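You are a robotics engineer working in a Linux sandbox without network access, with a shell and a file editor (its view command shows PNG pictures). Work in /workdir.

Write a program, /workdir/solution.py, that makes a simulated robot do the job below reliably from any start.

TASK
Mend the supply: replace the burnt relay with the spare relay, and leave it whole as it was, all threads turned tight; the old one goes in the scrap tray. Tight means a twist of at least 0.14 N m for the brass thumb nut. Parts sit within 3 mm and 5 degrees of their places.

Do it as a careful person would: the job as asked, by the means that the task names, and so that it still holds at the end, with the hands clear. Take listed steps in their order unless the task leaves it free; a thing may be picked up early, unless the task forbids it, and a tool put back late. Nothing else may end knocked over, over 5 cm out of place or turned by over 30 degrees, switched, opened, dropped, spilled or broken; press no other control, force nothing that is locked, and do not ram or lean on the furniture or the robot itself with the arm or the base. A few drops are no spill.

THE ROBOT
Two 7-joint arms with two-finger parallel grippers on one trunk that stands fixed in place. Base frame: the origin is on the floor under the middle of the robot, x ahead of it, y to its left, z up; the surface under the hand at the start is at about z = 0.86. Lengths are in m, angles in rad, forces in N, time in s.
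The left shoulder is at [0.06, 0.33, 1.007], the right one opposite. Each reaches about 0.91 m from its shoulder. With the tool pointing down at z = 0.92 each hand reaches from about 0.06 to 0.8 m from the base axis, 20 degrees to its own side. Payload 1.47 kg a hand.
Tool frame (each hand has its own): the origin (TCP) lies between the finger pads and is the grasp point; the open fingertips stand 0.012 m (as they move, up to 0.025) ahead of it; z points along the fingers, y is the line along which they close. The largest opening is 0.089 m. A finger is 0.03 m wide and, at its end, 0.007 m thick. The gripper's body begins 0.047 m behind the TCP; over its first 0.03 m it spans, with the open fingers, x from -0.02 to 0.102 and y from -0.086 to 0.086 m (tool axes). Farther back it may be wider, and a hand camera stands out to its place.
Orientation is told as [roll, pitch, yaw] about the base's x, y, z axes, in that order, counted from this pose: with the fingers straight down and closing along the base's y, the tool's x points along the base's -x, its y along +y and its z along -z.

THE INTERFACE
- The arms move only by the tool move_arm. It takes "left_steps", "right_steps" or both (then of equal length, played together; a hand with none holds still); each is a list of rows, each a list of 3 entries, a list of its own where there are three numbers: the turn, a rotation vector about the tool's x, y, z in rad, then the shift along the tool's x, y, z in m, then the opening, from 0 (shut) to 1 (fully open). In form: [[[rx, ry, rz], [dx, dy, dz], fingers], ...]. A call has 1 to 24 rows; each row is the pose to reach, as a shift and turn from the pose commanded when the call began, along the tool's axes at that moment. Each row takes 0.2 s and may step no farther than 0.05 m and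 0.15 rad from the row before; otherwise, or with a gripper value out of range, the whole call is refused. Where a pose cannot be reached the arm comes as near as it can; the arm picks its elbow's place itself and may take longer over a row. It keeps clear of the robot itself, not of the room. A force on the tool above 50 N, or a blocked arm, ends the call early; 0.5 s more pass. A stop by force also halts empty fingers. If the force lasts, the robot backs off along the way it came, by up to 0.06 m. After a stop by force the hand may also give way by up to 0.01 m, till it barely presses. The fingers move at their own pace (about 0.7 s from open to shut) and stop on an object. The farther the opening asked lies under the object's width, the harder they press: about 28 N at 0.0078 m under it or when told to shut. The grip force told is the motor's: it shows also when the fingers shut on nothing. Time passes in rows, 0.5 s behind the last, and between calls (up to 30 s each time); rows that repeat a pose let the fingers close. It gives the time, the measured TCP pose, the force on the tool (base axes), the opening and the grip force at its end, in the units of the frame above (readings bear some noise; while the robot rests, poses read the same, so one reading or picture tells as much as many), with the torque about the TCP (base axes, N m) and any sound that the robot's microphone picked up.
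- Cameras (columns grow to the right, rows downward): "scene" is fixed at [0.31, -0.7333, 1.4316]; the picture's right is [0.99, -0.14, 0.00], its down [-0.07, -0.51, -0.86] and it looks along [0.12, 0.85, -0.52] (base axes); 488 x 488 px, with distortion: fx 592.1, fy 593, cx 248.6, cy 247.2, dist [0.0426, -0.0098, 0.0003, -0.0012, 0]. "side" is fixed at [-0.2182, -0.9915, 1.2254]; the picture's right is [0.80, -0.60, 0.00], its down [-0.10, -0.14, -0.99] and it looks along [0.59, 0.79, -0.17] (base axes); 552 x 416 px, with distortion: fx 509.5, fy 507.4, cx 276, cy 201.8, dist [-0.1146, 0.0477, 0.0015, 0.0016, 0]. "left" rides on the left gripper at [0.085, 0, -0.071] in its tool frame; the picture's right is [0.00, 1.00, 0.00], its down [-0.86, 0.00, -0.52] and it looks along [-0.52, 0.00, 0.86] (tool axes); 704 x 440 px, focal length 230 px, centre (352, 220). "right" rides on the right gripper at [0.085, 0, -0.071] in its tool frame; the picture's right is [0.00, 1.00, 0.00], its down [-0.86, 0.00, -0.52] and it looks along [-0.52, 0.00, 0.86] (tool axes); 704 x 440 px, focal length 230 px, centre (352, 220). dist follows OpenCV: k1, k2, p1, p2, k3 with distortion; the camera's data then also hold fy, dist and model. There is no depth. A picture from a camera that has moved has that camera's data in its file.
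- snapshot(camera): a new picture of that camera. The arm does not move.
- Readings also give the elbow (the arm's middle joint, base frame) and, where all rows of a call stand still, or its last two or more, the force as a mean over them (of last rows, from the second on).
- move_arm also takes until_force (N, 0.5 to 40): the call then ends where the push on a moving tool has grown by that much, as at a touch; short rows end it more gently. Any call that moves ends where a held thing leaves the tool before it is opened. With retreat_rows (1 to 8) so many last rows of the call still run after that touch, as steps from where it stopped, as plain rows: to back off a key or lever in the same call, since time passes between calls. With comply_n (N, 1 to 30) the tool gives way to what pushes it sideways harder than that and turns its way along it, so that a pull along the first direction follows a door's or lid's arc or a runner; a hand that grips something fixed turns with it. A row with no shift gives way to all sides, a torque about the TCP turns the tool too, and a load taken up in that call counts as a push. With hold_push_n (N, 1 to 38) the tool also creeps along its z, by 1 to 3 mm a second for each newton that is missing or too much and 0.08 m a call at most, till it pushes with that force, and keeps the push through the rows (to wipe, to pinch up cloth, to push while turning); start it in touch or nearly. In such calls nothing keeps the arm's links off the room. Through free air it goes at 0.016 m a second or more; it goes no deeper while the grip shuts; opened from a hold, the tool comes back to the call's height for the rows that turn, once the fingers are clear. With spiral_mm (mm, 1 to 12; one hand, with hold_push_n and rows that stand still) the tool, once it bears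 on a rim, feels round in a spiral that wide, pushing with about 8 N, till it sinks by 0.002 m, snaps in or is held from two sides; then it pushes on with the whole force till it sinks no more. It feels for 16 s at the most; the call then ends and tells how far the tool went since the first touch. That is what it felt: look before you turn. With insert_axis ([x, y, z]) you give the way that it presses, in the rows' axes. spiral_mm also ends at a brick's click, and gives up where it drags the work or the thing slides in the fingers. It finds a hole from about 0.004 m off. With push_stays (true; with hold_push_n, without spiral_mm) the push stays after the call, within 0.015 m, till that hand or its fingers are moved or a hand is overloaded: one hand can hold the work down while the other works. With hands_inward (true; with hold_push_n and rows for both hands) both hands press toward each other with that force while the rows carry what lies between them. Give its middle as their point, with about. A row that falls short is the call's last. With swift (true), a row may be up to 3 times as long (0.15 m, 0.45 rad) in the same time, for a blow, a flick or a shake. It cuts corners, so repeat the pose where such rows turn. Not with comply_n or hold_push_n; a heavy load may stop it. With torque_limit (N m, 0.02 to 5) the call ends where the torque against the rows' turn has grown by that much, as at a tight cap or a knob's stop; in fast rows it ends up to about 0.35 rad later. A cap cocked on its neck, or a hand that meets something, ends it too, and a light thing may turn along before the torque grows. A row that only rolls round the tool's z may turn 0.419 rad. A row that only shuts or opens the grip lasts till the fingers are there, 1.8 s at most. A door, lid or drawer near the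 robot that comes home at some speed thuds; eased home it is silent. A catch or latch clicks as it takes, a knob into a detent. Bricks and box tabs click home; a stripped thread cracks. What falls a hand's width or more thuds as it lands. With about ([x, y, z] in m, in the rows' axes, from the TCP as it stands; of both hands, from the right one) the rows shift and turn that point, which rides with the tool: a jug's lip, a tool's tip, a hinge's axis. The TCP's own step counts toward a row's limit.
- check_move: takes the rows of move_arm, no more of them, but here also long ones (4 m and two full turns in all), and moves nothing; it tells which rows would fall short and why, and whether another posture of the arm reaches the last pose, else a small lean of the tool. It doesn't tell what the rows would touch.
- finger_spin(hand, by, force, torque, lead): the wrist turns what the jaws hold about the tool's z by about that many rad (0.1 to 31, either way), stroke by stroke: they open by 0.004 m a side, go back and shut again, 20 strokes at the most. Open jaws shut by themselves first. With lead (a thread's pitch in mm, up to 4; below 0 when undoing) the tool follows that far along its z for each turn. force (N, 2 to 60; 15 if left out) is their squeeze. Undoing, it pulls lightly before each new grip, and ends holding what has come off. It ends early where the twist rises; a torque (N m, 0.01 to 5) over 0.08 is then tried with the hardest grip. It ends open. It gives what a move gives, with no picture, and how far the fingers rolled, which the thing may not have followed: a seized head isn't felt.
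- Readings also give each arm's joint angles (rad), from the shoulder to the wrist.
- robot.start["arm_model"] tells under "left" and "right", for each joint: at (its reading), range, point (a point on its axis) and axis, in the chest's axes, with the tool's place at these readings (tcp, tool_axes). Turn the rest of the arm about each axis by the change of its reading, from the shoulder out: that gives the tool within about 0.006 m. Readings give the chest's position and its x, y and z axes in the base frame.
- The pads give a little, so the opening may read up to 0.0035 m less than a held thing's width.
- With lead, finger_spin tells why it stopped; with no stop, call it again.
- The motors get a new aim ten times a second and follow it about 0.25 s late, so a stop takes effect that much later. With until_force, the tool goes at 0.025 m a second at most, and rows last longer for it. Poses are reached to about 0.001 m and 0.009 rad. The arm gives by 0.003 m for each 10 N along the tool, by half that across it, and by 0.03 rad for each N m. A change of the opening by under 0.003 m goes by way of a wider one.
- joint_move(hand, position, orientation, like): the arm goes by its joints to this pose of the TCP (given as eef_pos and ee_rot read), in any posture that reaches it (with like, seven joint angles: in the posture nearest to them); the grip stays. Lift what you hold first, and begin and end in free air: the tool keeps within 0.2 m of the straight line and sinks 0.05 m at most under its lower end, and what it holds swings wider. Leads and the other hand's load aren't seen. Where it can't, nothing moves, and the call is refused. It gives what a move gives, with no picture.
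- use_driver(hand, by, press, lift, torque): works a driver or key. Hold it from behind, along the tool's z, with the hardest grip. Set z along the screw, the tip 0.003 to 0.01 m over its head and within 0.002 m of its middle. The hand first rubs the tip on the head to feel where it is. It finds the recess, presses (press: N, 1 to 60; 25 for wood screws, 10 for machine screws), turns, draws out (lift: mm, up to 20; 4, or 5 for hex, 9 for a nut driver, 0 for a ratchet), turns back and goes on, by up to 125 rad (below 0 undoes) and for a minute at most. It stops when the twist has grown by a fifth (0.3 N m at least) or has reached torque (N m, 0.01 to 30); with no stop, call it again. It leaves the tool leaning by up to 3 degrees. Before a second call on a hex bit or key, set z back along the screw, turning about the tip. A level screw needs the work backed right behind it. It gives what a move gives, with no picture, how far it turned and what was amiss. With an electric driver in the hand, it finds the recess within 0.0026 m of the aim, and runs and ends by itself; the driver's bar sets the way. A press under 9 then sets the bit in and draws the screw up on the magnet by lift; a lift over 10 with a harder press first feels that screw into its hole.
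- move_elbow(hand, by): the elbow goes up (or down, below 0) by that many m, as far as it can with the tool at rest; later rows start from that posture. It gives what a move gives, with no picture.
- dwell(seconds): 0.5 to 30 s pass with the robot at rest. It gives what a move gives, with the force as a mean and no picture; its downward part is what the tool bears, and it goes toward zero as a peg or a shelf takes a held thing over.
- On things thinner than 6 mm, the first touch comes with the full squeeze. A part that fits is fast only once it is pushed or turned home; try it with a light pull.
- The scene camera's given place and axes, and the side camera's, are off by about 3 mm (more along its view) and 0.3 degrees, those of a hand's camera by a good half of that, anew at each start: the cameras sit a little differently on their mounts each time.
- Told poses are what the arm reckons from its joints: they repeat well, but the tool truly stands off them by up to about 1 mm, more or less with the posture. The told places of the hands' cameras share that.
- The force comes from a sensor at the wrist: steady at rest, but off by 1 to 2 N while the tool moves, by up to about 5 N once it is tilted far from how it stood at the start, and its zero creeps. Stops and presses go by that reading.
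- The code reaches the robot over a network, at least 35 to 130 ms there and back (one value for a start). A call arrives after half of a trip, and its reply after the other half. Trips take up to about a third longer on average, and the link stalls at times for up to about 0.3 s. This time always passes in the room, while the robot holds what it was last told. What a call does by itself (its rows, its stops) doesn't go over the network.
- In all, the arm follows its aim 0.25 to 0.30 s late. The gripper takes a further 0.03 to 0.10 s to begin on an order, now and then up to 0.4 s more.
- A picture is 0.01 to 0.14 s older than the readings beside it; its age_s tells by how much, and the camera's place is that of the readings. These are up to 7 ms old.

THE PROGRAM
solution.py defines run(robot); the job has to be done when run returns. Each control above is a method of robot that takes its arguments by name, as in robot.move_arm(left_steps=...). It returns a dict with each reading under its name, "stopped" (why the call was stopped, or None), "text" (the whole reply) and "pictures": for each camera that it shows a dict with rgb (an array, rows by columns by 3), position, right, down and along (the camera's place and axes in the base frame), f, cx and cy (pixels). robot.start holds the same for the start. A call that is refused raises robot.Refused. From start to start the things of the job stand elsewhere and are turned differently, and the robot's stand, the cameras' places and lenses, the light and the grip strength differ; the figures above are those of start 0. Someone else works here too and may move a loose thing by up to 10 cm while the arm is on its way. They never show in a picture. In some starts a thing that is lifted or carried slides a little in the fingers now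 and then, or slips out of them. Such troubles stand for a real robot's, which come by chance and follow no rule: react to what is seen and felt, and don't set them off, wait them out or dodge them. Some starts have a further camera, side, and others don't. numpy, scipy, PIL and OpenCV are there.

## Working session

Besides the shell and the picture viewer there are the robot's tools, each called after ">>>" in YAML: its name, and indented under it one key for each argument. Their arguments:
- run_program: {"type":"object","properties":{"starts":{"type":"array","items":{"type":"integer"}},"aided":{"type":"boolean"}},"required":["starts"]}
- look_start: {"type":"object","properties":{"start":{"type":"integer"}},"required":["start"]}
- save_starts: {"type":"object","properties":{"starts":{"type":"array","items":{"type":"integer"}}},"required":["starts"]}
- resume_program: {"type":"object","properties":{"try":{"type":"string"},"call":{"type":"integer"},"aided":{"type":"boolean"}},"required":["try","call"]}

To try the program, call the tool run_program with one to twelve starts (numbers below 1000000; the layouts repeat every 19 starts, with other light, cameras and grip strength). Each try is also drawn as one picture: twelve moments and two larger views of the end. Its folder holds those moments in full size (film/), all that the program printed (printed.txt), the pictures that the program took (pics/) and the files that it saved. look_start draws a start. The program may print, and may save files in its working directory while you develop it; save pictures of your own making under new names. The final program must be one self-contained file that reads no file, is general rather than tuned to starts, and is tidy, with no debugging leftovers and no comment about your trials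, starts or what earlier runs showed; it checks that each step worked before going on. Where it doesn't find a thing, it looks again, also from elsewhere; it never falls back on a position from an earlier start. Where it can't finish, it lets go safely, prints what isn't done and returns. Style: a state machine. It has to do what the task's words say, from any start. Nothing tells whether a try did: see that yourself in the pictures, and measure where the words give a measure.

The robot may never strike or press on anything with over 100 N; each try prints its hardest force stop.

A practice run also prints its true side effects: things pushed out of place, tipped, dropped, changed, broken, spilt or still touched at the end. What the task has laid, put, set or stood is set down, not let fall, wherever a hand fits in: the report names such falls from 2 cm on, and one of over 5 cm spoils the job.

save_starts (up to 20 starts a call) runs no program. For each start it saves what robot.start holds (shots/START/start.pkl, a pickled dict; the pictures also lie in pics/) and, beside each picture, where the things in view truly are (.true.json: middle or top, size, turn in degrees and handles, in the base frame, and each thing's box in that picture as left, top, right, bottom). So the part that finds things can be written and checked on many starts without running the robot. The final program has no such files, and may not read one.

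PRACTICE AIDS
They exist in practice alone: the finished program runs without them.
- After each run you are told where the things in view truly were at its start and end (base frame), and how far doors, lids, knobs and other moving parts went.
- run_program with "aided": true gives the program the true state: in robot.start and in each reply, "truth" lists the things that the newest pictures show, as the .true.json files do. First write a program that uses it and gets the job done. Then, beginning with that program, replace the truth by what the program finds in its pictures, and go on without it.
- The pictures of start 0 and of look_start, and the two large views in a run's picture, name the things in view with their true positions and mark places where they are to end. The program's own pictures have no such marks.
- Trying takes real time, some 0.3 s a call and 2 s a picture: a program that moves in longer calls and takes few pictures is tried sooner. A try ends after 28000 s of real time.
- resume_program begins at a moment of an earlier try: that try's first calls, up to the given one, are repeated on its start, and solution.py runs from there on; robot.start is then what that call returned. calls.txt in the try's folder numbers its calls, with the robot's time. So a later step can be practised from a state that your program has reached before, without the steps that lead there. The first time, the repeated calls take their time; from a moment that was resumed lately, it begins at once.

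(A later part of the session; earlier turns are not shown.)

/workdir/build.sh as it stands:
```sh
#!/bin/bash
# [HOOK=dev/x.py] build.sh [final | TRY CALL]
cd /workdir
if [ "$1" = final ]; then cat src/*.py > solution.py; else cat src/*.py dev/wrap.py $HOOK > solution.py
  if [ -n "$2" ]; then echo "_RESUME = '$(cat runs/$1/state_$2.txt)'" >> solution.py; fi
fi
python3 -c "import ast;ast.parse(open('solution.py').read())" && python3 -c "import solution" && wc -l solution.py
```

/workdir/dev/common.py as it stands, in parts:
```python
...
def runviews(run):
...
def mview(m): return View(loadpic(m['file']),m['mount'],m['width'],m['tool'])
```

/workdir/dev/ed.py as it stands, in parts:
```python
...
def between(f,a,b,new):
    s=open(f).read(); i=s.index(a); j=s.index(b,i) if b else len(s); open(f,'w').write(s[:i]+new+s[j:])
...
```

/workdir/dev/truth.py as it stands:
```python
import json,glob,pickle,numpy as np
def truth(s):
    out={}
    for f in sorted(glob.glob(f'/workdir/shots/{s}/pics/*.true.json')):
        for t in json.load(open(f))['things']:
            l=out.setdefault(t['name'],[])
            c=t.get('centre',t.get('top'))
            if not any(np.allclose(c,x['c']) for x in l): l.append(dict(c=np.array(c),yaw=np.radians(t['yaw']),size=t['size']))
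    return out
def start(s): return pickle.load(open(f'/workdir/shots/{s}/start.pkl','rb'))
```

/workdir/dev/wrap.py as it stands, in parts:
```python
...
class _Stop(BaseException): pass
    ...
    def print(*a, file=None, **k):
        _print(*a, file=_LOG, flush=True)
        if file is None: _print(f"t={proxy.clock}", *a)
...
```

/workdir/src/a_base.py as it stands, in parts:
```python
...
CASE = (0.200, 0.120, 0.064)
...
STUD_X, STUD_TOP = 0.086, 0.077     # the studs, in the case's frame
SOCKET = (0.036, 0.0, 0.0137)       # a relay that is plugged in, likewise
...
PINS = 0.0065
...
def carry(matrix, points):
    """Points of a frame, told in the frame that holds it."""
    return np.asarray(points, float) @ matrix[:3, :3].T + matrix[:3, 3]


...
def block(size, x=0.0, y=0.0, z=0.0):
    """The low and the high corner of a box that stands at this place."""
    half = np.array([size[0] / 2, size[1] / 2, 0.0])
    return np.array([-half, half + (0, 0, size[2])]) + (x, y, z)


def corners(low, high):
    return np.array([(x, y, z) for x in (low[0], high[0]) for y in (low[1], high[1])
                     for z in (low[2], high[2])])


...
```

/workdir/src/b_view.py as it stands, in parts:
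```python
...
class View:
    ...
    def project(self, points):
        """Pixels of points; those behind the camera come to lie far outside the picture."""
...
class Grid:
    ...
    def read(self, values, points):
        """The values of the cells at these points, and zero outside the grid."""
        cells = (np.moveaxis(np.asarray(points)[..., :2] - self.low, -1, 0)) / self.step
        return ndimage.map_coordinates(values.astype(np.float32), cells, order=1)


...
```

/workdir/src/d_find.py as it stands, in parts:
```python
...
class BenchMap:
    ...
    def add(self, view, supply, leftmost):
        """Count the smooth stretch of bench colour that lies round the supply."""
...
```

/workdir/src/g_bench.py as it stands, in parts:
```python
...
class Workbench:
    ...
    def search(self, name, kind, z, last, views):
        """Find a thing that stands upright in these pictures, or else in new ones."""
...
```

View /workdir/v/a.png

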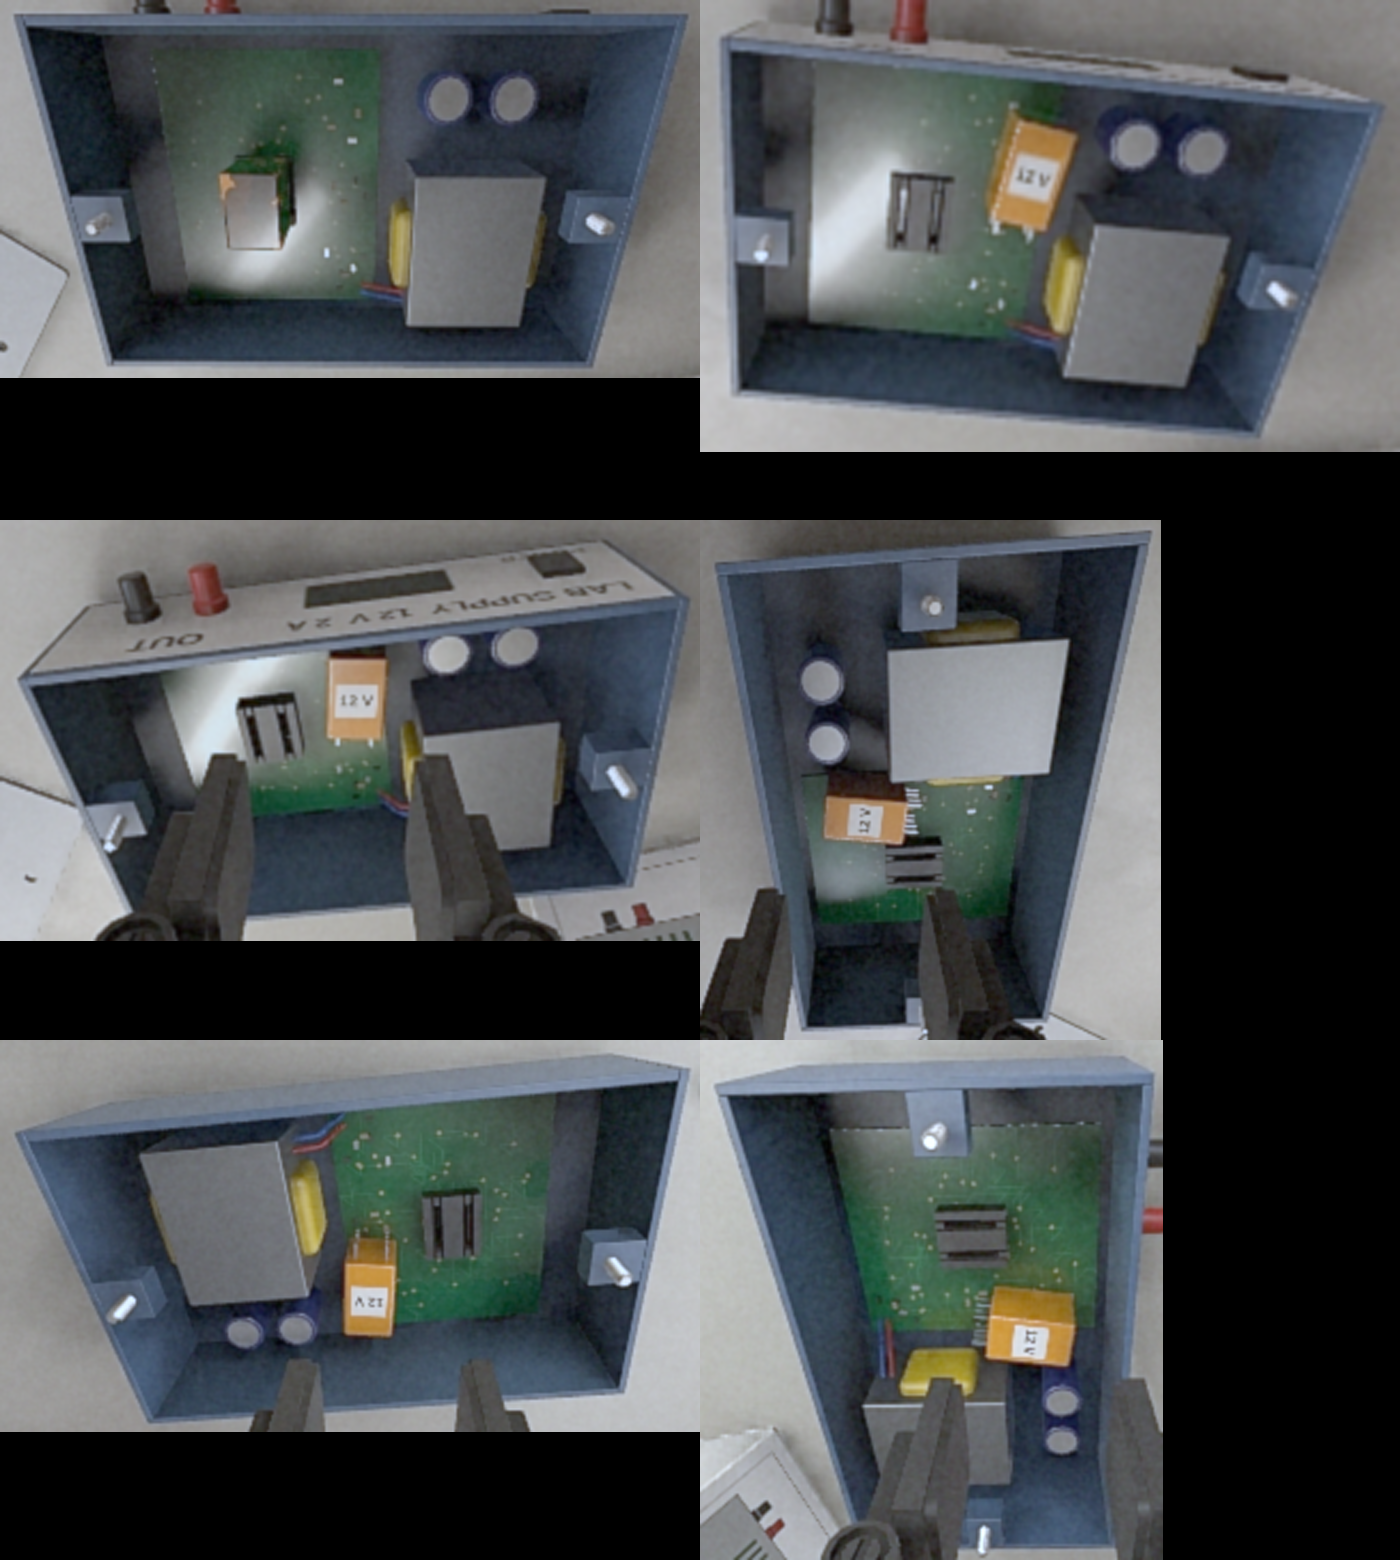

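```bash
cd /workdir; cat > /tmp/q.py <<'E'
exec(open('/workdir/dev/common.py').read())
ms=[m for m in runviews('040_start89') if m['state'] in('RECOVER','FIND_SOCKET')][:6]
tf=[]
for k,m in enumerate(ms):
    v=mview(m); S=ms[1]['supply']
    pts=v.project(carry(m['supply'],corners((-0.1,-0.06,0),(0.1,0.06,0.064))))
    H,W=v.clear.shape
    l,t=np.clip(pts.min(0)-5,0,[W-10,H-10]).astype(int); r,b=np.clip(pts.max(0)+5,[l+10,t+10],[W,H]).astype(int)
    s=min(700/(r-l),520/(b-t))
    tf.append((v,l,t,s,700*(k%2),520*(k//2)))
def tri(obs):
    def res(p):
        out=[]
        for k,(x,y) in obs.items():
            v,l,t,s,ox,oy=tf[k]
            q=v.project(carry(S,p[None]))[0]
            out+=list((q-(l,t)+0.5)*s-0.5+(ox,oy)-(x,y))
        return out
    r=least_squares(res,np.array([0,0,0.03]))
    return np.round(r.x*1000,1),np.round(np.abs(r.fun).max(),1)
print('core +x -y',tri({1:(1098,223),2:(426,735),3:(892,780),4:(310,1294),5:(1010,1405)}))
print('core -x -y',tri({1:(1228,237),2:(559,724),3:(888,650),4:(192,1303)}))
print('core +x +y',tri({1:(1063,377),3:(1050,772),4:(278,1130),5:(864,1406)}))
print('core -x +y',tri({1:(1186,386),3:(1068,640),4:(143,1150)}))
print('cap1',tri({1:(1135,146),2:(447,654),3:(828,742),4:(296,1328),5:(1062,1400)}))
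print('cap2',tri({1:(1201,151),2:(515,647),3:(821,680),4:(245,1332),5:(1061,1440)}))
print('coil top -y',tri({1:(1063,238),4:(303,1254),5:(977,1382)}))
print('coil top +y',tri({1:(1050,328),4:(295,1170),5:(903,1384)}))
print('coil bottom -y',tri({4:(324,1235),5:(975,1352)}))
print('socket a',tri({1:(892,172),2:(238,697),4:(480,1257),5:(1006,1260)}))
print('socket b',tri({1:(945,252),2:(304,755),4:(422,1191),5:(936,1210)}))
print('socket a',tri({1:(892,172),2:(238,697),4:(480,1257),5:(1006,1205)}))
print('socket b',tri({1:(945,252),2:(304,755),4:(422,1191),5:(936,1260)}))
print('lug',tri({1:(790,212),4:(1,1)} if 0 else {1:(790,212),5:(969,1153),4:(587,1282)}))
E
python3 /tmp/q.py; sed -n 247,275p runs/040_start89/log.txt | cut -c1-250
```

```text
core +x -y (array([-25. , -11.9,  49.2]), np.float64(5.1))
core -x -y (array([-71.5, -10.9,  49.3]), np.float64(1.5))
core +x +y (array([-24.5,  49.5,  47.5]), np.float64(4.7))
core -x +y (array([-71.3,  48.3,  48.2]), np.float64(3.7))
cap1 (array([-36.1, -35.4,  34.5]), np.float64(1.7))
cap2 (array([-59.7, -35.5,  34.6]), np.float64(2.0))
coil top -y (array([-21.7,   0.3,  35.8]), np.float64(12.1))
coil top +y (array([-21.1,  34.2,  37.7]), np.float64(7.2))
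coil bottom -y (array([-18.5,   2.6,  21.4]), np.float64(1.2))
socket a (array([ 42.5, -16.5,  27.4]), np.float64(29.9))
socket b (array([28.7, 17.9,  2.9]), np.float64(31.7))
socket a (array([ 47.7, -15.1,  15.3]), np.float64(3.5))
socket b (array([24.4, 15.9, 14.8]), np.float64(1.8))
lug (array([79.6, -8.4, 61. ]), np.float64(2.6))
=== PLUG_SPARE spare relay t=356.9 call 222
    grasp spare relay right [-0.0000 0.0132 0.0240 yaw 90.00 tilt 90.00] clear -1.4
  223 t=387.9 move_ r {'n': 1, 'rz': 0.0, 'd': [0.0, 0.0, 0.0], 'o': np.float64(55.5)} p=[0.5517, -0.1977, 1.0053] r=[-0.003, -0.002, 1.131] F=[-0.1, 0.3, 0.1] M=[-0.03, -0.03, 0.0] w=0.0559 g=0.0
  224 t=388.8 move_ r {'n': 2, 'rz': 0.127, 'd': [-28.1, -3.4, 20.4], 'o': np.float64(55.5)} p=[0.5667, -0.1734, 0.9846] r=[0.002, 0.004, 1.005] F=[-0.5, 0.5, 0.2] M=[-0.07, -0.08, 0.0] w=0.0559 g=0.1
  226 t=389.9 SNAP#26 right truth {'bench suppl': [([0.58, -0.181, 0.898], -114.0, 0)], 'supply cove': [([0.518, -0.431, 0.871], -149.0, 0)], 'spare relay': [([0.57, -0.175, 0.884], -122.0, 90)], 'brass thumb': [([0.471, -0.045, 0.866], 93.0, 0), ([0
    near THE_SPARE from [0.5871 -0.1866 0.8836 yaw 163.51 tilt 90.00] -> [0.5875 -0.1861 0.8836 yaw 163.84 tilt 90.00] s=1.00 n=56 d=0.19
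  227 t=392.2 move_ r {'until_force': 6.0, 'n': 8, 'rz': -0.005, 'd': [-0.6, -0.5, 37.6], 'o': np.float64(55.5)} p=[0.5668, -0.174, 0.9475] r=[0.002, 0.002, 1.005] F=[-0.1, 0.0, 0.4] M=[0.01, -0.03, 0.0] w=0.0559 g=0.0
  229 t=393.2 SNAP#27 right truth {'bench suppl': [([0.58, -0.181, 0.898], -114.0, 0)], 'supply cove': [([0.518, -0.431, 0.871], -149.0, 0)], 'spare relay': [([0.57, -0.175, 0.884], -122.0, 90)], 'brass thumb': [([0.471, -0.045, 0.866], 93.0, 0), ([0
    near THE_SPARE from [0.5875 -0.1861 0.8836 yaw 163.84 tilt 90.00] -> [0.5872 -0.1863 0.8836 yaw 163.97 tilt 90.00] s=1.00 n=56 d=0.17
  230 t=394.5 move_ r {'until_force': 6.0, 'n': 10, 'rz': 0.002, 'd': [-0.4, 0.2, 45.8], 'o': np.float64(55.5)} p=[0.5675, -0.1738, 0.9457] r=[0.003, 0.003, 1.014] F=[-0.7, -0.1, 0.6] M=[0.03, -0.07, 0.02] w=0.0559 g=0.1
      > stopped in row 2 (right hand): the force on the tool changed by as much as was asked; the commanded pose now lies on the row's line, as far along as the tool got
  231 t=395.4 move_ r {'n': 2, 'rz': 0.0, 'd': [0.1, 0.0, -39.3], 'o': np.float64(55.5)} p=[0.5664, -0.1741, 0.9851] r=[0.002, 0.002, 1.014] F=[-0.1, 0.1, 0.6] M=[0.0, -0.02, -0.01] w=0.0559 g=0.2
PLUG_SPARE: something bars the way to the spare relay.
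=== RECOVER spare relay t=395.4 call 231
  232 t=395.4 SNAP#28 scene truth {'bench suppl': [([0.58, -0.181, 0.898], -114.0, 0)], 'supply cove': [([0.518, -0.431, 0.871], -149.0, 0)], 'spare relay': [([0.57, -0.175, 0.884], -122.0, 90)], 'brass thumb': [([0.471, -0.045, 0.866], 93.0, 0), ([0
  233 t=401.9 joint r {} p=[0.5874, -0.1862, 1.1] r=[0.002, 0.0, -0.272] F=[-0.1, 0.1, 0.0] M=[0.0, -0.02, -0.01] w=0.0559 g=0.0
  235 t=402.9 SNAP#29 right truth {'bench suppl': [([0.58, -0.181, 0.898], -114.0, 0)], 'supply cove': [([0.518, -0.431, 0.871], -149.0, 0)], 'spare relay': [([0.57, -0.175, 0.884], -122.0, 90)], 'brass thumb': [([0.471, -0.045, 0.866], 93.0, 0), ([0
  236 t=404.0 move_ r {'n': 1, 'rz': 0.0, 'd': [0.0, 0.0, 0.0], 'o': 35.0} p=[0.5873, -0.1863, 1.1] r=[0.002, 0.0, -0.274] F=[-0.2, 0.5, 0.0] M=[-0.06, -0.04, -0.01] w=0.0348 g=0.0
  237 t=405.3 joint r {} p=[0.5486, -0.1642, 1.0055] r=[0.0, 0.002, -0.55] F=[-0.5, 0.5, 0.5] M=[-0.05, -0.09, 0.0] w=0.0348 g=0.1
  239 t=406.3 SNAP#30 right truth {'bench suppl': [([0.58, -0.181, 0.898], -114.0, 0)], 'supply cove': [([0.518, -0.431, 0.871], -149.0, 0)], 'spare relay': [([0.57, -0.175, 0.884], -122.0, 90)], 'brass thumb': [([0.471, -0.045, 0.866], 93.0, 0), ([0
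  240 t=408.8 joint r {} p=[0.5754, -0.1567, 1.0049] r=[-0.003, 0.002, -2.042] F=[-0.1, 0.4, 0.3] M=[-0.05, -0.03, 0.0] w=0.0348 g=0.0
  242 t=409.9 SNAP#31 right truth {'bench suppl': [([0.58, -0.181, 0.898], -114.0, 0)], 'supply cove': [([0.518, -0.431, 0.871], -149.0, 0)], 'spare relay': [([0.57, -0.175, 0.884], -122.0, 90)], 'brass thumb': [([0.471, -0.045, 0.866], 93.0, 0), ([0
  243 t=412.4 joint r {} p=[0.5834, -0.1843, 1.0052] r=[-0.005, 0.0, 2.639] F=[-0.4, 0.5, -0.4] M=[-0.06, -0.09, -0.01] w=0.0348 g=0.0
  245 t=413.4 SNAP#32 right truth {'bench suppl': [([0.58, -0.181, 0.898], -114.0, 0)], 'supply cove': [([0.518, -0.431, 0.871], -149.0, 0)], 'spare relay': [([0.57, -0.175, 0.884], -122.0, 90)], 'brass thumb': [([0.471, -0.045, 0.866], 93.0, 0), ([0
  246 t=415.9 joint r {} p=[0.5575, -0.1926, 1.0053] r=[-0.002, -0.002, 1.14] F=[-0.1, 0.4, 0.0] M=[-0.06, -0.04, -0.02] w=0.0348 g=0.1
  248 t=416.9 SNAP#33 right truth {'bench suppl': [([0.58, -0.181, 0.898], -114.0, 0)], 'supply cove': [([0.518, -0.431, 0.871], -149.0, 0)], 'spare relay': [([0.57, -0.175, 0.884], -122.0, 90)], 'brass thumb': [([0.471, -0.045, 0.866], 93.0, 0), ([0
    lying_at s=0.97 n=186
    examine spare relay [ 0.566 -0.175  0.895] -> [0.5871 -0.1864 0.8838 yaw 6.78 tilt 90.00]
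    locate spare relay -> [0.5871 -0.1864 0.8838 yaw 6.78 tilt 90.00] centre [ 0.5668 -0.1736  0.8838] axis [-0.85  0.53  0.  ]
```

```bash
cd /workdir; cat dev/t_slip.py; cat dev/drop.sh; cat dev/x_drop.py 2>/dev/null; cat > /tmp/q.py <<'E'
import glob,re,ast,math,numpy as np
seen=set()
for d in sorted(glob.glob('/workdir/runs/03[4-7]*')+glob.glob('/workdir/runs/040*')):
    s=int(d.split('start')[1])
    if s%19 in seen: continue
    L=open(d+'/log.txt').read()
    m=re.search(r"=== PULL_RELAY.*?SNAP#\d+ \w+ truth (\{.*?\})\n",L,re.S)
    if not m: continue
    seen.add(s%19)
    t=ast.literal_eval(m.group(1))
    c=np.array(t['bench suppl'][0][0][:2]); b=np.array(t['burnt relay'][0][0][:2]); ex=(b-c)/np.linalg.norm(b-c); ey=np.array([-ex[1],ex[0]])
    loc=lambda p:np.round([(np.array(p[:2])-c)@ex,(np.array(p[:2])-c)@ey],3)
    print(s%19,'case',c,'ex',np.round(ex,2),'spare',loc(t['spare relay'][0][0]),'tray',loc(t['scrap tray'][0][0]),'robot',loc([0,0]))
E
python3 /tmp/q.py
```

```text
import glob,re,sys
for f in sorted(glob.glob('runs/0[2-9]*/log.txt')):
    src=open(f.replace('log.txt','solution.py')).read()
    forced='_HOOKS.append' in src
    if forced: continue
    L=open(f).read().split('\n'); st=''; closed=False
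    for i,l in enumerate(L):
        if l.startswith('==='): st=l
        m=re.search(r" w=([\d.]+) g=([\d.]+)",l)
        if m:
            o=re.search(r"'o': (?:np.float64\()?([\d.]+)",l)
            if o: closed=float(o.group(1))==0
            if closed and float(m.group(2))<18 and 'finge' not in l:
                print(f[5:-8],st[4:24],re.sub(r"np.float64|'","",l)[:60], m.group(0))
        if 'slipped' in l: print(f[5:-8],l)
#!/bin/bash
# drop.sh SEED STATE...   (env RES="TRY CALL")
cd /workdir; s=$1; shift
(cat dev/h_drop.py; echo "_SEED = $s; _DROPS = '$*'.split()") > /tmp/hook.py
HOOK=/tmp/hook.py ./build.sh $RES
0 case [ 0.492 -0.072] ex [-0.16 -0.99] spare [0.152 0.002] tray [-0.185 -0.124] robot [ 0.008 -0.497]
1 case [0.553 0.048] ex [ 0.11 -0.99] spare [-0.151  0.01 ] tray [-0.292 -0.073] robot [-0.012 -0.555]
2 case [ 0.64  -0.042] ex [-0.03 -1.  ] spare [0.285 0.042] tray [-0.221 -0.047] robot [-0.025 -0.641]
3 case [0.584 0.032] ex [ 0.3  -0.95] spare [ 0.191 -0.036] tray [-0.247  0.041] robot [-0.145 -0.567]
4 case [ 0.61  -0.101] ex [ 0.3  -0.95] spare [-0.171 -0.174] tray [-0.397  0.008] robot [-0.279 -0.552]
5 case [ 0.542 -0.014] ex [ 0.97 -0.25] spare [ 0.035 -0.206] tray [-0.102  0.226] robot [-0.528 -0.121]
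6 case [ 0.57  -0.106] ex [-0.22 -0.98] spare [0.225 0.088] tray [-0.226 -0.072] robot [ 0.02  -0.579]
7 case [ 0.561 -0.022] ex [ 0.48 -0.88] spare [ 0.161 -0.043] tray [-0.207  0.042] robot [-0.288 -0.482]
8 case [ 0.496 -0.17 ] ex [-0.03 -1.  ] spare [ 0.198 -0.021] tray [-0.299 -0.055] robot [-0.157 -0.5  ]
9 case [ 0.507 -0.177] ex [ 0.37 -0.93] spare [ 0.119 -0.097] tray [-0.223  0.08 ] robot [-0.353 -0.405]
10 case [0.452 0.062] ex [ 0.99 -0.16] spare [-0.071 -0.254] tray [-0.088  0.206] robot [-0.436 -0.135]
11 case [ 0.591 -0.087] ex [-0.13 -0.99] spare [-0.02   0.139] tray [-0.282  0.061] robot [-0.007 -0.597]
18 case [ 0.48  -0.033] ex [ 0.38 -0.92] spare [ 0.131 -0.121] tray [-0.228  0.006] robot [-0.213 -0.431]
12 case [0.645 0.107] ex [-0.05 -1.  ] spare [ 0.305 -0.001] tray [-0.217 -0.108] robot [ 0.142 -0.638]
13 case [ 0.581 -0.181] ex [-0.19 -0.98] spare [ 0.164 -0.118] tray [-0.29 -0.14] robot [-0.067 -0.605]
14 case [0.503 0.03 ] ex [ 0.55 -0.83] spare [ 0.116 -0.091] tray [-0.196  0.066] robot [-0.254 -0.435]
15 case [ 0.465 -0.158] ex [ 0.78 -0.62] spare [ 0.101 -0.179] tray [-0.191  0.216] robot [-0.463 -0.165]
16 case [0.528 0.025] ex [ 0.65 -0.76] spare [ 0.247 -0.092] tray [-0.25   0.176] robot [-0.325 -0.417]
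17 case [ 0.542 -0.058] ex [-0.13 -0.99] spare [0.212 0.066] tray [-0.28  -0.081] robot [ 0.015 -0.545]
```

```bash
cd /workdir; cat dev/t_plug.py dev/x_plug.py; python3 dev/t_plug.py 'runs/040*'; grep -n -A12 "'until_force': 24" runs/040_start81/log.txt | grep -v SNAP | cut -c1-260 | head -12;  grep -n -B2 -A10 "'until_force': 24" runs/040_start83/log.txt | grep -v SNAP | cut -c1-260 | head -12; grep -v "SNAP\|near" runs/039_start73/log.txt | tail -22 | cut -c1-250
```

```text
import glob,re,sys
pat=sys.argv[1] if len(sys.argv)>1 else 'runs/03[4-9]*'
for f in sorted(glob.glob(pat+'/log.txt')):
    L=open(f).read().replace('np.float64','').split('\n'); st=''; out=[]
    for i,l in enumerate(L):
        if l.startswith('==='): st=l
        if 'PLUG_SPARE' in st and ('spiral_mm' in l or "'until_force': 24" in l):
            g=lambda l:(re.search(r"p=(\[.*?\])",l).group(1),re.search(r"F=(\[.*?\])",l).group(1),float(re.search(r" t=(\S+)",l).group(1)))
            j=i-1
            while ' p=' not in L[j]: j-=1
            p0,F0,t0=g(L[j]); p1,F1,t1=g(l)
            went=re.search(r"\[.*\]",L[i+1]); k=i
            while k<len(L)-1 and 'SNAP' not in L[k]: k+=1
            tr=re.search(r"'spare relay': \[\(\[.*?, .*?, (.*?)\], .*?, (.*?)\)",L[k])
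            h=[x for x in L[k:k+5] if 'height' in x]
            print(f[5:-8],'z0',eval(p0)[2],'z1',eval(p1)[2],'dxy',[round(1000*(a-b),1) for a,b in zip(eval(p1)[:2],eval(p0))],F1,f'{t1-t0:.0f}s','snap' if any('snap' in x for x in L[i:i+4]) else '----',tr and tr.groups(),h and h[0].split()[-1])
def _h(proxy):
    def fr(self, force, mm):
        home = self.tool
        # misaligned pushes first
        for off in ((0, 0.003, 0), (0.003, 0, 0)):
            self.move(shifted(home @ pose(off), z=0.006), 0.003); self.feel_down(0.012)
            r = self.play([np.eye(4)] * 10, hold_push_n=20.0); self.look()
            self.move(shifted(self.tool, z=0.008), 0.003)
        self.move(shifted(home, z=0.006), 0.003); self.feel_down(0.012)
        for f in (8.0, 12.0, 16.0, 20.0, 28.0):
            r = self.play([np.eye(4)] * 10, hold_push_n=f); self.look()
            if 'snap' in r['text']: break
        raise _Stop
    Arm.feel_round = fr
_HOOKS.append(_h)
040_start67 z0 0.9288 z1 0.9277 dxy [-0.1, -0.1] [-0.4, 0.5, 0.5] 2s ---- ('0.895', '2') -0.07
040_start67 z0 0.9277 z1 0.9237 dxy [-2.0, -3.4] [-0.5, 0.4, 0.7] 9s snap ('0.895', '2') -0.07
040_start73 z0 0.9257 z1 0.9249 dxy [-0.3, 0.0] [-0.2, 0.0, 0.2] 3s ---- ('0.894', '0') 0.02
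040_start73 z0 0.9249 z1 0.9201 dxy [-0.5, -0.3] [0.2, -0.3, 0.1] 9s snap ('0.894', '0') 0.02
040_start79 z0 0.9296 z1 0.9226 dxy [0.8, -0.2] [1.2, 0.0, 1.2] 3s snap ('0.894', '0') -0.84
040_start81 z0 0.926 z1 0.9239 dxy [0.3, 0.4] [0.1, 0.3, 0.3] 3s ---- ('0.895', '2') -0.75
040_start81 z0 0.9239 z1 0.9211 dxy [-2.2, -2.4] [0.8, 0.6, 0.9] 8s snap ('0.895', '2') -0.75
040_start82 z0 0.9276 z1 0.924 dxy [0.8, 0.0] [-0.2, -0.5, 0.0] 3s ---- ('0.895', '3') 1.04
040_start82 z0 0.924 z1 0.9208 dxy [-2.4, -1.8] [-0.6, -0.7, 0.5] 7s snap ('0.895', '3') 1.04
040_start83 z0 0.9258 z1 0.9242 dxy [0.1, 0.0] [-0.2, 0.0, 0.9] 3s ---- ('0.894', '0') 0.44
040_start83 z0 0.9242 z1 0.9201 dxy [-1.1, -0.5] [-0.6, 0.1, 0.9] 11s snap ('0.894', '0') 0.44
040_start84 z0 0.9258 z1 0.9249 dxy [-0.5, 0.2] [-1.2, 0.3, 0.9] 2s ---- ('0.894', '0') -0.89
040_start84 z0 0.9249 z1 0.9202 dxy [-1.3, -0.7] [-0.7, 0.7, 0.7] 8s snap ('0.894', '0') -0.89
040_start85 z0 0.9263 z1 0.9249 dxy [0.3, 0.1] [0.2, 0.2, 0.3] 2s ---- ('0.894', '0') -1.22
040_start85 z0 0.9249 z1 0.9209 dxy [-0.1, 0.4] [-0.4, 0.3, 0.7] 8s snap ('0.894', '0') -1.22
040_start86 z0 0.9261 z1 0.9248 dxy [-0.3, -0.1] [0.2, -0.4, 0.2] 3s ---- ('0.895', '3') -1.76
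040_start86 z0 0.9248 z1 0.9208 dxy [-2.2, 0.5] [-0.3, -0.6, 0.5] 7s snap ('0.895', '3') -1.76
040_start87 z0 0.9264 z1 0.9209 dxy [0.7, -0.1] [-0.4, 0.4, 0.8] 3s snap ('0.894', '0') -1.48
040_start88 z0 0.9253 z1 0.9243 dxy [-0.1, 0.1] [0.0, 0.4, 1.2] 3s ---- ('0.894', '0') 0.15
040_start88 z0 0.9243 z1 0.9196 dxy [-0.9, 0.6] [-0.3, 0.9, 1.0] 8s snap ('0.894', '0') 0.15
266:  243 t=409.6 move_ r {'until_force': 24.0, 'n': 15, 'rz': 0.0, 'd': [0.1, -0.0, 30.0], 'o': 0.0} p=[0.5774, -0.0231, 0.9239] r=[-0.002, -0.003, -0.48] F=[0.1, 0.3, 0.3] M=[-0.02, -0.01, 0.03] w=0.0281 g=27.2
267-      > stopped in row 11 (right hand): the force on the tool changed by as much as was asked; the commanded pose now lies on the row's line, as far along as the tool got
268-  244 t=418.1 move_ r {'hold_push_n': 28.0, 'spiral_mm': 4.0, 'n': 2, 'rz': 0.0, 'd': [0.0, 0.0, 0.0], 'o': 0.0} p=[0.5752, -0.0255, 0.9211] r=[0.046, -0.021, -0.476] F=[0.8, 0.6, 0.9] M=[-0.12, 0.05, 0.01] w=0.0281 g=27.7
269-      > the right tool went since the first touch: [-0.002, -0.0022, -0.003]
270-      > heard: snap
271-      > stopped in row 2 (right hand): it sank and bears again, or is held from two sides; the commanded pose is now the measured one
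272-  245 t=419.2 move_ r {'n': 1, 'rz': 0.0, 'd': [0.0, 0.0, 0.0], 'o': 42.1} p=[0.5751, -0.0255, 0.9211] r=[0.044, -0.021, -0.476] F=[-0.7, 0.1, -0.2] M=[-0.01, -0.1, 0.01] w=0.0419 g=0.0
273-  246 t=420.7 move_ r {'n': 3, 'rz': -0.0, 'd': [-1.3, 0.0, -63.9], 'o': 42.1} p=[0.5736, -0.0285, 0.9852] r=[0.045, -0.021, -0.477] F=[-0.4, 0.1, -0.1] M=[-0.01, -0.05, 0.01] w=0.0419 g=0.0
274-  247 t=421.7 joint r {} p=[0.5447, -0.0078, 1.0091] r=[0.004, 0.002, -0.48] F=[-0.1, 0.4, 0.3] M=[-0.07, 0.01, 0.02] w=0.0419 g=0.1
276-    near THE_CASE from [0.5445 -0.0071 0.8594 yaw -27.12 tilt 0.28] -> [0.5441 -0.0077 0.8595 yaw -27.38 tilt 0.27] s=0.96 n=143 d=0.08
277-    near THE_SPARE from [0.5760 -0.0243 0.8737 yaw -27.38 tilt 0.00] -> [0.5756 -0.0252 0.8729 yaw -27.83 tilt 0.00] s=0.99 n=56 d=0.27
278-    height spare relay -0.75
260-  237 t=384.2 move_ r {'until_force': 3.0, 'n': 14, 'rz': 0.0, 'd': [-0.0, 0.0, 20.0], 'o': 0.0} p=[0.578, -0.0545, 0.9258] r=[-0.002, 0.002, -1.304] F=[0.0, 0.8, 0.2] M=[0.02, 0.01, 0.0] w=0.028 g=27.9
261-      > stopped in row 10 (right hand): the force on the tool changed by as much as was asked; the commanded pose now lies on the row's line, as far along as the tool got
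262:  238 t=386.9 move_ r {'until_force': 24.0, 'n': 16, 'rz': 0.0, 'd': [-0.1, 0.1, 30.0], 'o': 0.0} p=[0.5781, -0.0545, 0.9242] r=[0.009, 0.002, -1.302] F=[-0.2, 0.0, 0.9] M=[0.05, 0.06, 0.0] w=0.028 g=28.1
263-      > stopped in row 11 (right hand): the force on the tool changed by as much as was asked; the commanded pose now lies on the row's line, as far along as the tool got
264-  239 t=397.6 move_ r {'hold_push_n': 28.0, 'spiral_mm': 4.0, 'n': 2, 'rz': 0.0, 'd': [0.0, 0.0, 0.0], 'o': 0.0} p=[0.577, -0.055, 0.9201] r=[0.004, 0.0, -1.308] F=[-0.6, 0.1, 0.9] M=[0.0, 0.04, 0.0] w=0.028 g=28.5
265-      > the right tool went since the first touch: [-0.001, -0.0002, -0.004]
266-      > heard: snap
267-      > stopped in row 2 (right hand): it sank and bears again, or is held from two sides; the commanded pose is now the measured one
268-  240 t=398.6 move_ r {'n': 1, 'rz': 0.0, 'd': [0.0, 0.0, 0.0], 'o': 42.0} p=[0.5771, -0.0549, 0.92] r=[0.004, 0.0, -1.308] F=[0.0, -0.2, 1.0] M=[0.02, 0.01, -0.01] w=0.042 g=0.0
269-  241 t=399.7 move_ r {'n': 3, 'rz': 0.0, 'd': [-0.0, 0.0, -65.0], 'o': 42.0} p=[0.5777, -0.0551, 0.9847] r=[0.004, 0.0, -1.31] F=[0.2, -0.3, 0.0] M=[0.04, 0.02, -0.01] w=0.042 g=0.0
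270-  242 t=400.6 joint r {} p=[0.5689, -0.0209, 1.01] r=[0.004, -0.002, -1.31] F=[-0.1, -0.2, 0.2] M=[0.02, -0.01, -0.01] w=0.042 g=0.1
272-    near THE_CASE from [0.5682 -0.0203 0.8590 yaw -74.77 tilt 0.04] -> [0.5680 -0.0208 0.8593 yaw -74.99 tilt 0.00] s=0.95 n=142 d=0.08
  349 t=651.7 move_ r {'until_force': 3.0, 'n': 11, 'rz': -0.0, 'd': [-0.0, 0.1, 16.0], 'o': 0.0} p=[0.5509, -0.0029, 0.9268] r=[-0.005, -0.002, -1.07] F=[1.7, 0.4, -0.9] M=[-0.04, 0.09, -0.01] w=0.0284 g=27.7
      > stopped in row 8 (right hand): the force on the tool changed by as much as was asked; the commanded pose now lies on the row's line, as far along as the tool got
  350 t=652.9 move_ r {'n': 3, 'rz': -0.0, 'd': [-0.0, 3.0, -6.0], 'o': 0.0} p=[0.5535, -0.0015, 0.9333] r=[-0.01, 0.003, -1.07] F=[0.6, 0.1, -0.8] M=[-0.02, 0.1, -0.01] w=0.0284 g=27.3
  351 t=654.7 move_ r {'until_force': 3.0, 'n': 8, 'rz': 0.0, 'd': [-0.0, 0.1, 12.0], 'o': 0.0} p=[0.5537, -0.0014, 0.9274] r=[-0.01, 0.003, -1.07] F=[0.4, -0.2, 0.4] M=[0.01, 0.06, -0.01] w=0.028 g=28.2
      > stopped in row 6 (right hand): the force on the tool changed by as much as was asked; the commanded pose now lies on the row's line, as far along as the tool got
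  352 t=657.3 move_ r {'hold_push_n': 20.0, 'n': 10, 'rz': 0.0, 'd': [0.0, 0.0, 0.0], 'o': 0.0} p=[0.555, 0.0001, 0.9272] r=[0.002, 0.003, -1.07] F=[-2.9, -2.8, 17.8] M=[-0.12, 0.18, -0.01] w=0.028 g=28.0
  355 t=659.6 move_ r {'n': 3, 'rz': 0.0, 'd': [0.0, 0.0, -8.0], 'o': 0.0} p=[0.5553, 0.0002, 0.9273] r=[0.0, 0.005, -1.07] F=[1.2, 0.4, 7.2] M=[0.04, 0.08, -0.01] w=0.028 g=28.1
  356 t=660.8 move_ r {'n': 3, 'rz': 0.0, 'd': [2.4, -5.3, -5.5], 'o': 0.0} p=[0.5493, -0.0029, 0.927] r=[-0.012, -0.007, -1.073] F=[3.3, -1.1, -0.1] M=[-0.04, -0.01, -0.01] w=0.028 g=28.3
  357 t=662.3 move_ r {'until_force': 3.0, 'n': 9, 'rz': 0.0, 'd': [0.1, 0.1, 12.0], 'o': 0.0} p=[0.5488, -0.0031, 0.9262] r=[-0.009, -0.009, -1.075] F=[3.1, -0.4, -0.4] M=[0.01, -0.03, -0.02] w=0.028 g=28.0
      > stopped in row 4 (right hand): the force on the tool changed by as much as was asked; the commanded pose now lies on the row's line, as far along as the tool got
  358 t=664.9 move_ r {'hold_push_n': 20.0, 'n': 10, 'rz': 0.0, 'd': [0.0, 0.0, 0.0], 'o': 0.0} p=[0.5501, -0.0025, 0.9211] r=[-0.005, -0.009, -1.072] F=[0.6, -4.6, 18.3] M=[-0.06, 0.14, -0.05] w=0.028 g=27.9
      > heard: snap
  361 t=667.2 move_ r {'n': 3, 'rz': -0.0, 'd': [-0.1, -0.0, -8.0], 'o': 0.0} p=[0.5501, -0.0025, 0.9211] r=[-0.005, -0.009, -1.072] F=[4.1, -1.0, 7.3] M=[0.04, -0.13, -0.03] w=0.028 g=28.2
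  362 t=668.6 move_ r {'n': 4, 'rz': -0.002, 'd': [-0.8, 0.5, -11.7], 'o': 0.0} p=[0.548, -0.0037, 0.9216] r=[-0.014, 0.0, -1.07] F=[4.2, 1.8, -9.7] M=[0.1, -0.07, -0.07] w=0.028 g=27.9
  363 t=670.3 move_ r {'until_force': 3.0, 'n': 8, 'rz': 0.0, 'd': [0.0, 0.2, 12.0], 'o': 0.0} p=[0.5481, -0.0036, 0.9216] r=[-0.015, -0.002, -1.07] F=[-0.4, -2.6, -0.6] M=[-0.06, 0.14, -0.02] w=0.028 g=27.9
      > stopped in row 5 (right hand): the force on the tool changed by as much as was asked; the commanded pose now lies on the row's line, as far along as the tool got
  364 t=672.9 move_ r {'hold_push_n': 8.0, 'n': 10, 'rz': 0.0, 'd': [0.0, 0.0, 0.0], 'o': 0.0} p=[0.5482, -0.0034, 0.9214] r=[-0.017, -0.004, -1.07] F=[-3.6, -6.1, 8.8] M=[-0.21, 0.31, -0.01] w=0.028 g=27.6
  367 t=676.6 move_ r {'hold_push_n': 12.0, 'n': 10, 'rz': 0.0, 'd': [0.0, 0.0, 0.0], 'o': 0.0} p=[0.5482, -0.0033, 0.9213] r=[-0.016, -0.004, -1.07] F=[-4.9, -7.1, 12.1] M=[-0.21, 0.3, 0.0] w=0.028 g=28.3
  370 t=680.4 move_ r {'hold_push_n': 16.0, 'n': 10, 'rz': 0.0, 'd': [0.0, 0.0, 0.0], 'o': 0.0} p=[0.5484, -0.0033, 0.9212] r=[-0.012, -0.004, -1.07] F=[-7.0, -8.8, 16.6] M=[-0.19, 0.33, 0.0] w=0.028 g=28.0
  373 t=684.1 move_ r {'hold_push_n': 20.0, 'n': 10, 'rz': 0.0, 'd': [0.0, 0.0, 0.0], 'o': 0.0} p=[0.5484, -0.0033, 0.9211] r=[-0.009, -0.003, -1.072] F=[-6.1, -8.7, 20.4] M=[-0.17, 0.34, -0.01] w=0.028 g=27.4
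  376 t=687.9 move_ r {'hold_push_n': 28.0, 'n': 10, 'rz': 0.0, 'd': [0.0, 0.0, 0.0], 'o': 0.0} p=[0.5484, -0.0032, 0.9211] r=[-0.007, -0.003, -1.072] F=[-8.9, -11.2, 28.2] M=[-0.23, 0.46, -0.04] w=0.028 g=27.8
END 688.9 {'bench supply case': [([0.524, 0.024, 0.898], -62.0, 0)], 'supply cover': [([0.47, -0.252, 0.871], -79.0, 0)], 'spare relay': [([0.548, -0.003, 0.894], -62.0, 2)], 'brass thumb nut': [([0.421, 0.194, 0.866], 113.0, 0), ([0.421, -0.077, 0.8
```

```bash
cd /workdir; cp -r src old/src_040; cat dev/ed.py; cat > /tmp/e1.py <<'E'
exec(open('/workdir/dev/ed.py').read())
between(F,'    + [block((0.022, 0.018, CASE[2]), side * 0.088)','PAD_WIDTH = 0.030','''    + [block((0.020, 0.018, CASE[2]), side * 0.089) for side in (-1, 1)]            # lugs
    + [block((0.005, 0.005, STUD_TOP), side * STUD_X) for side in (-1, 1)]
    + [block((0.04, 0.014, 0.04), side * 0.05, -side * 0.067) for side in (-1, 1)]  # terminals
    + [block((0.048, 0.061, 0.050), -0.048, 0.0185),                                # transformer
       block((0.061, 0.036, 0.039), -0.048, 0.0185),                                # its coil
       block((0.042, 0.018, 0.036), -0.048, -0.0355),                               # capacitors
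       block((0.025, 0.032, SOCKET[2] + PINS), SOCKET[0])])

''')
E
sed -n 1,200p dev/h_drop.py; grep -n "def lie" -A14 src/c_shape.py; grep -n "def settled" -A22 src/c_shape.py
```

```text
def sub(f,a,b,n=1):
    s=open(f).read(); assert s.count(a)>=1,(f,a); open(f,'w').write(s.replace(a,b) if n==0 else s.replace(a,b,n))
def between(f,a,b,new):
    s=open(f).read(); i=s.index(a); j=s.index(b,i) if b else len(s); open(f,'w').write(s[:i]+new+s[j:])
A,B,C,D,E,F,G,H=['/workdir/src/'+n+'.py' for n in 'a_base b_view c_shape d_find e_arm f_parts g_bench h_job'.split()]

# forced drops: open the fingers by surprise some calls after a part has been lifted
def _hook(proxy):
    rng = np.random.default_rng(int(abs(proxy.start['left_eef_pos'][1]) * 1e4) + int(abs(proxy.start['right_eef_pos'][0]) * 1e4) + _SEED)
    todo = list(_DROPS); wait = {}
    _call = Arm.call
    def call(self, control, **k):
        part = self.load
        key = part and next((d for d in todo if d == proxy.state), None)
        if key and control in ('move_arm', 'joint_move') and self.tool[2, 3] > 0.965 and 'hold_push_n' not in k:
            if key not in wait: wait[key] = rng.integers(0, 3)
            wait[key] -= 1
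            if wait[key] < 0 or 'until_force' in k:
                todo.remove(key); wait.pop(key)
                h = self.name; o = (self.width + 0.008) / FULL_OPENING
                if control == 'joint_move':
                    d = self.tool[:3, :3].T @ (np.array(k['position']) - self.tool[:3, 3]) * rng.uniform(0, 1)
                    self.readings.update(self.robot.move_arm(**{h + '_steps': [[[0, 0, 0], (d * i / 5).tolist(), 0] for i in range(1, 6)]}))
                self.robot.move_arm(**{h + '_steps': [[[0, 0, 0], [0, 0, 0], o]]})
                self.readings.update(self.robot.move_arm(**{h + '_steps': [[[0, 0, 0], [0, 0, 0], 0]]}))
                _log('### DROP', key, _sh(self.held))
                return _call(self, 'dwell', seconds=0.5)
        return _call(self, control, **k)
    Arm.call = call
    _rec = Job.recover
    def recover(self, part):
        try: _rec(self, part)
        finally:
            name = [n for n in proxy.truth if part.name.split()[0] in n and 'case' not in n][0]
            c = min(proxy.truth[name], key=lambda t: math.dist(t[0], part.centre))
            print(f"  ->{part.status.name[:4]} tilt {math.degrees(math.acos(min(1, max(-1, part.pose[2, 2])))):.0f}/{c[2]} z{c[0][2]} err {1000 * math.dist(c[0], part.centre):.0f}")
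    Job.recover = recover
_HOOKS.append(_hook)
81:    def lie(self, quarters, spin):
82-        """How it rests on the origin when spun about its axis and then tipped toward -x."""
83-        turned = pose(turn=(0, -quarters * math.pi / 2, 0)) @ level(0, 0, 0, spin)
84-        return shifted(turned, *-carry(turned, self.centre)[:2], -self.bottom(turned))
85-
86-    def settled(self, where):
87-        """A fitted pose without its small errors of tilt and height, if the part lies flat."""
88-        middle, (x, y, z) = carry(where, self.centre), where[:3, 2]
89-        if self.round:
90-            quarters = 2 * math.atan2(math.hypot(x, y), z) / math.pi
91-            where = level(0, 0, 0, math.atan2(-y, -x)) @ self.lie(quarters, 0.0)
92-        up = where[2, :3]
93-        if np.linalg.norm(up - np.round(up)) * self.radius < 0.002:
94-            where = where @ pose(turn=np.cross(np.round(up), up))
95-        where = shifted(where, *(middle - carry(where, self.centre)))
86:    def settled(self, where):
87-        """A fitted pose without its small errors of tilt and height, if the part lies flat."""
88-        middle, (x, y, z) = carry(where, self.centre), where[:3, 2]
89-        if self.round:
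90-            quarters = 2 * math.atan2(math.hypot(x, y), z) / math.pi
91-            where = level(0, 0, 0, math.atan2(-y, -x)) @ self.lie(quarters, 0.0)
92-        up = where[2, :3]
93-        if np.linalg.norm(up - np.round(up)) * self.radius < 0.002:
94-            where = where @ pose(turn=np.cross(np.round(up), up))
95-        where = shifted(where, *(middle - carry(where, self.centre)))
96-        sunk = BENCH - self.bottom(where)
97-        return shifted(where, z=sunk) if abs(sunk) < 0.003 else where
98-
99-    def moved(self, where, shift, turn):
100-        """The pose shifted, and turned about the part's middle, by the base's axes."""
101-        if self.round:
102-            turn = turn - (turn @ where[:3, 2]) * where[:3, 2]
103-        middle = carry(where, self.centre)
104-        return pose(middle + shift, turn) @ shifted(where, *-middle)
105-
106-    def outline(self, view, where):
107-        """The edges in sight: points, pixels, outward normals, tones and weights."""
108-        edges = self.edges
```

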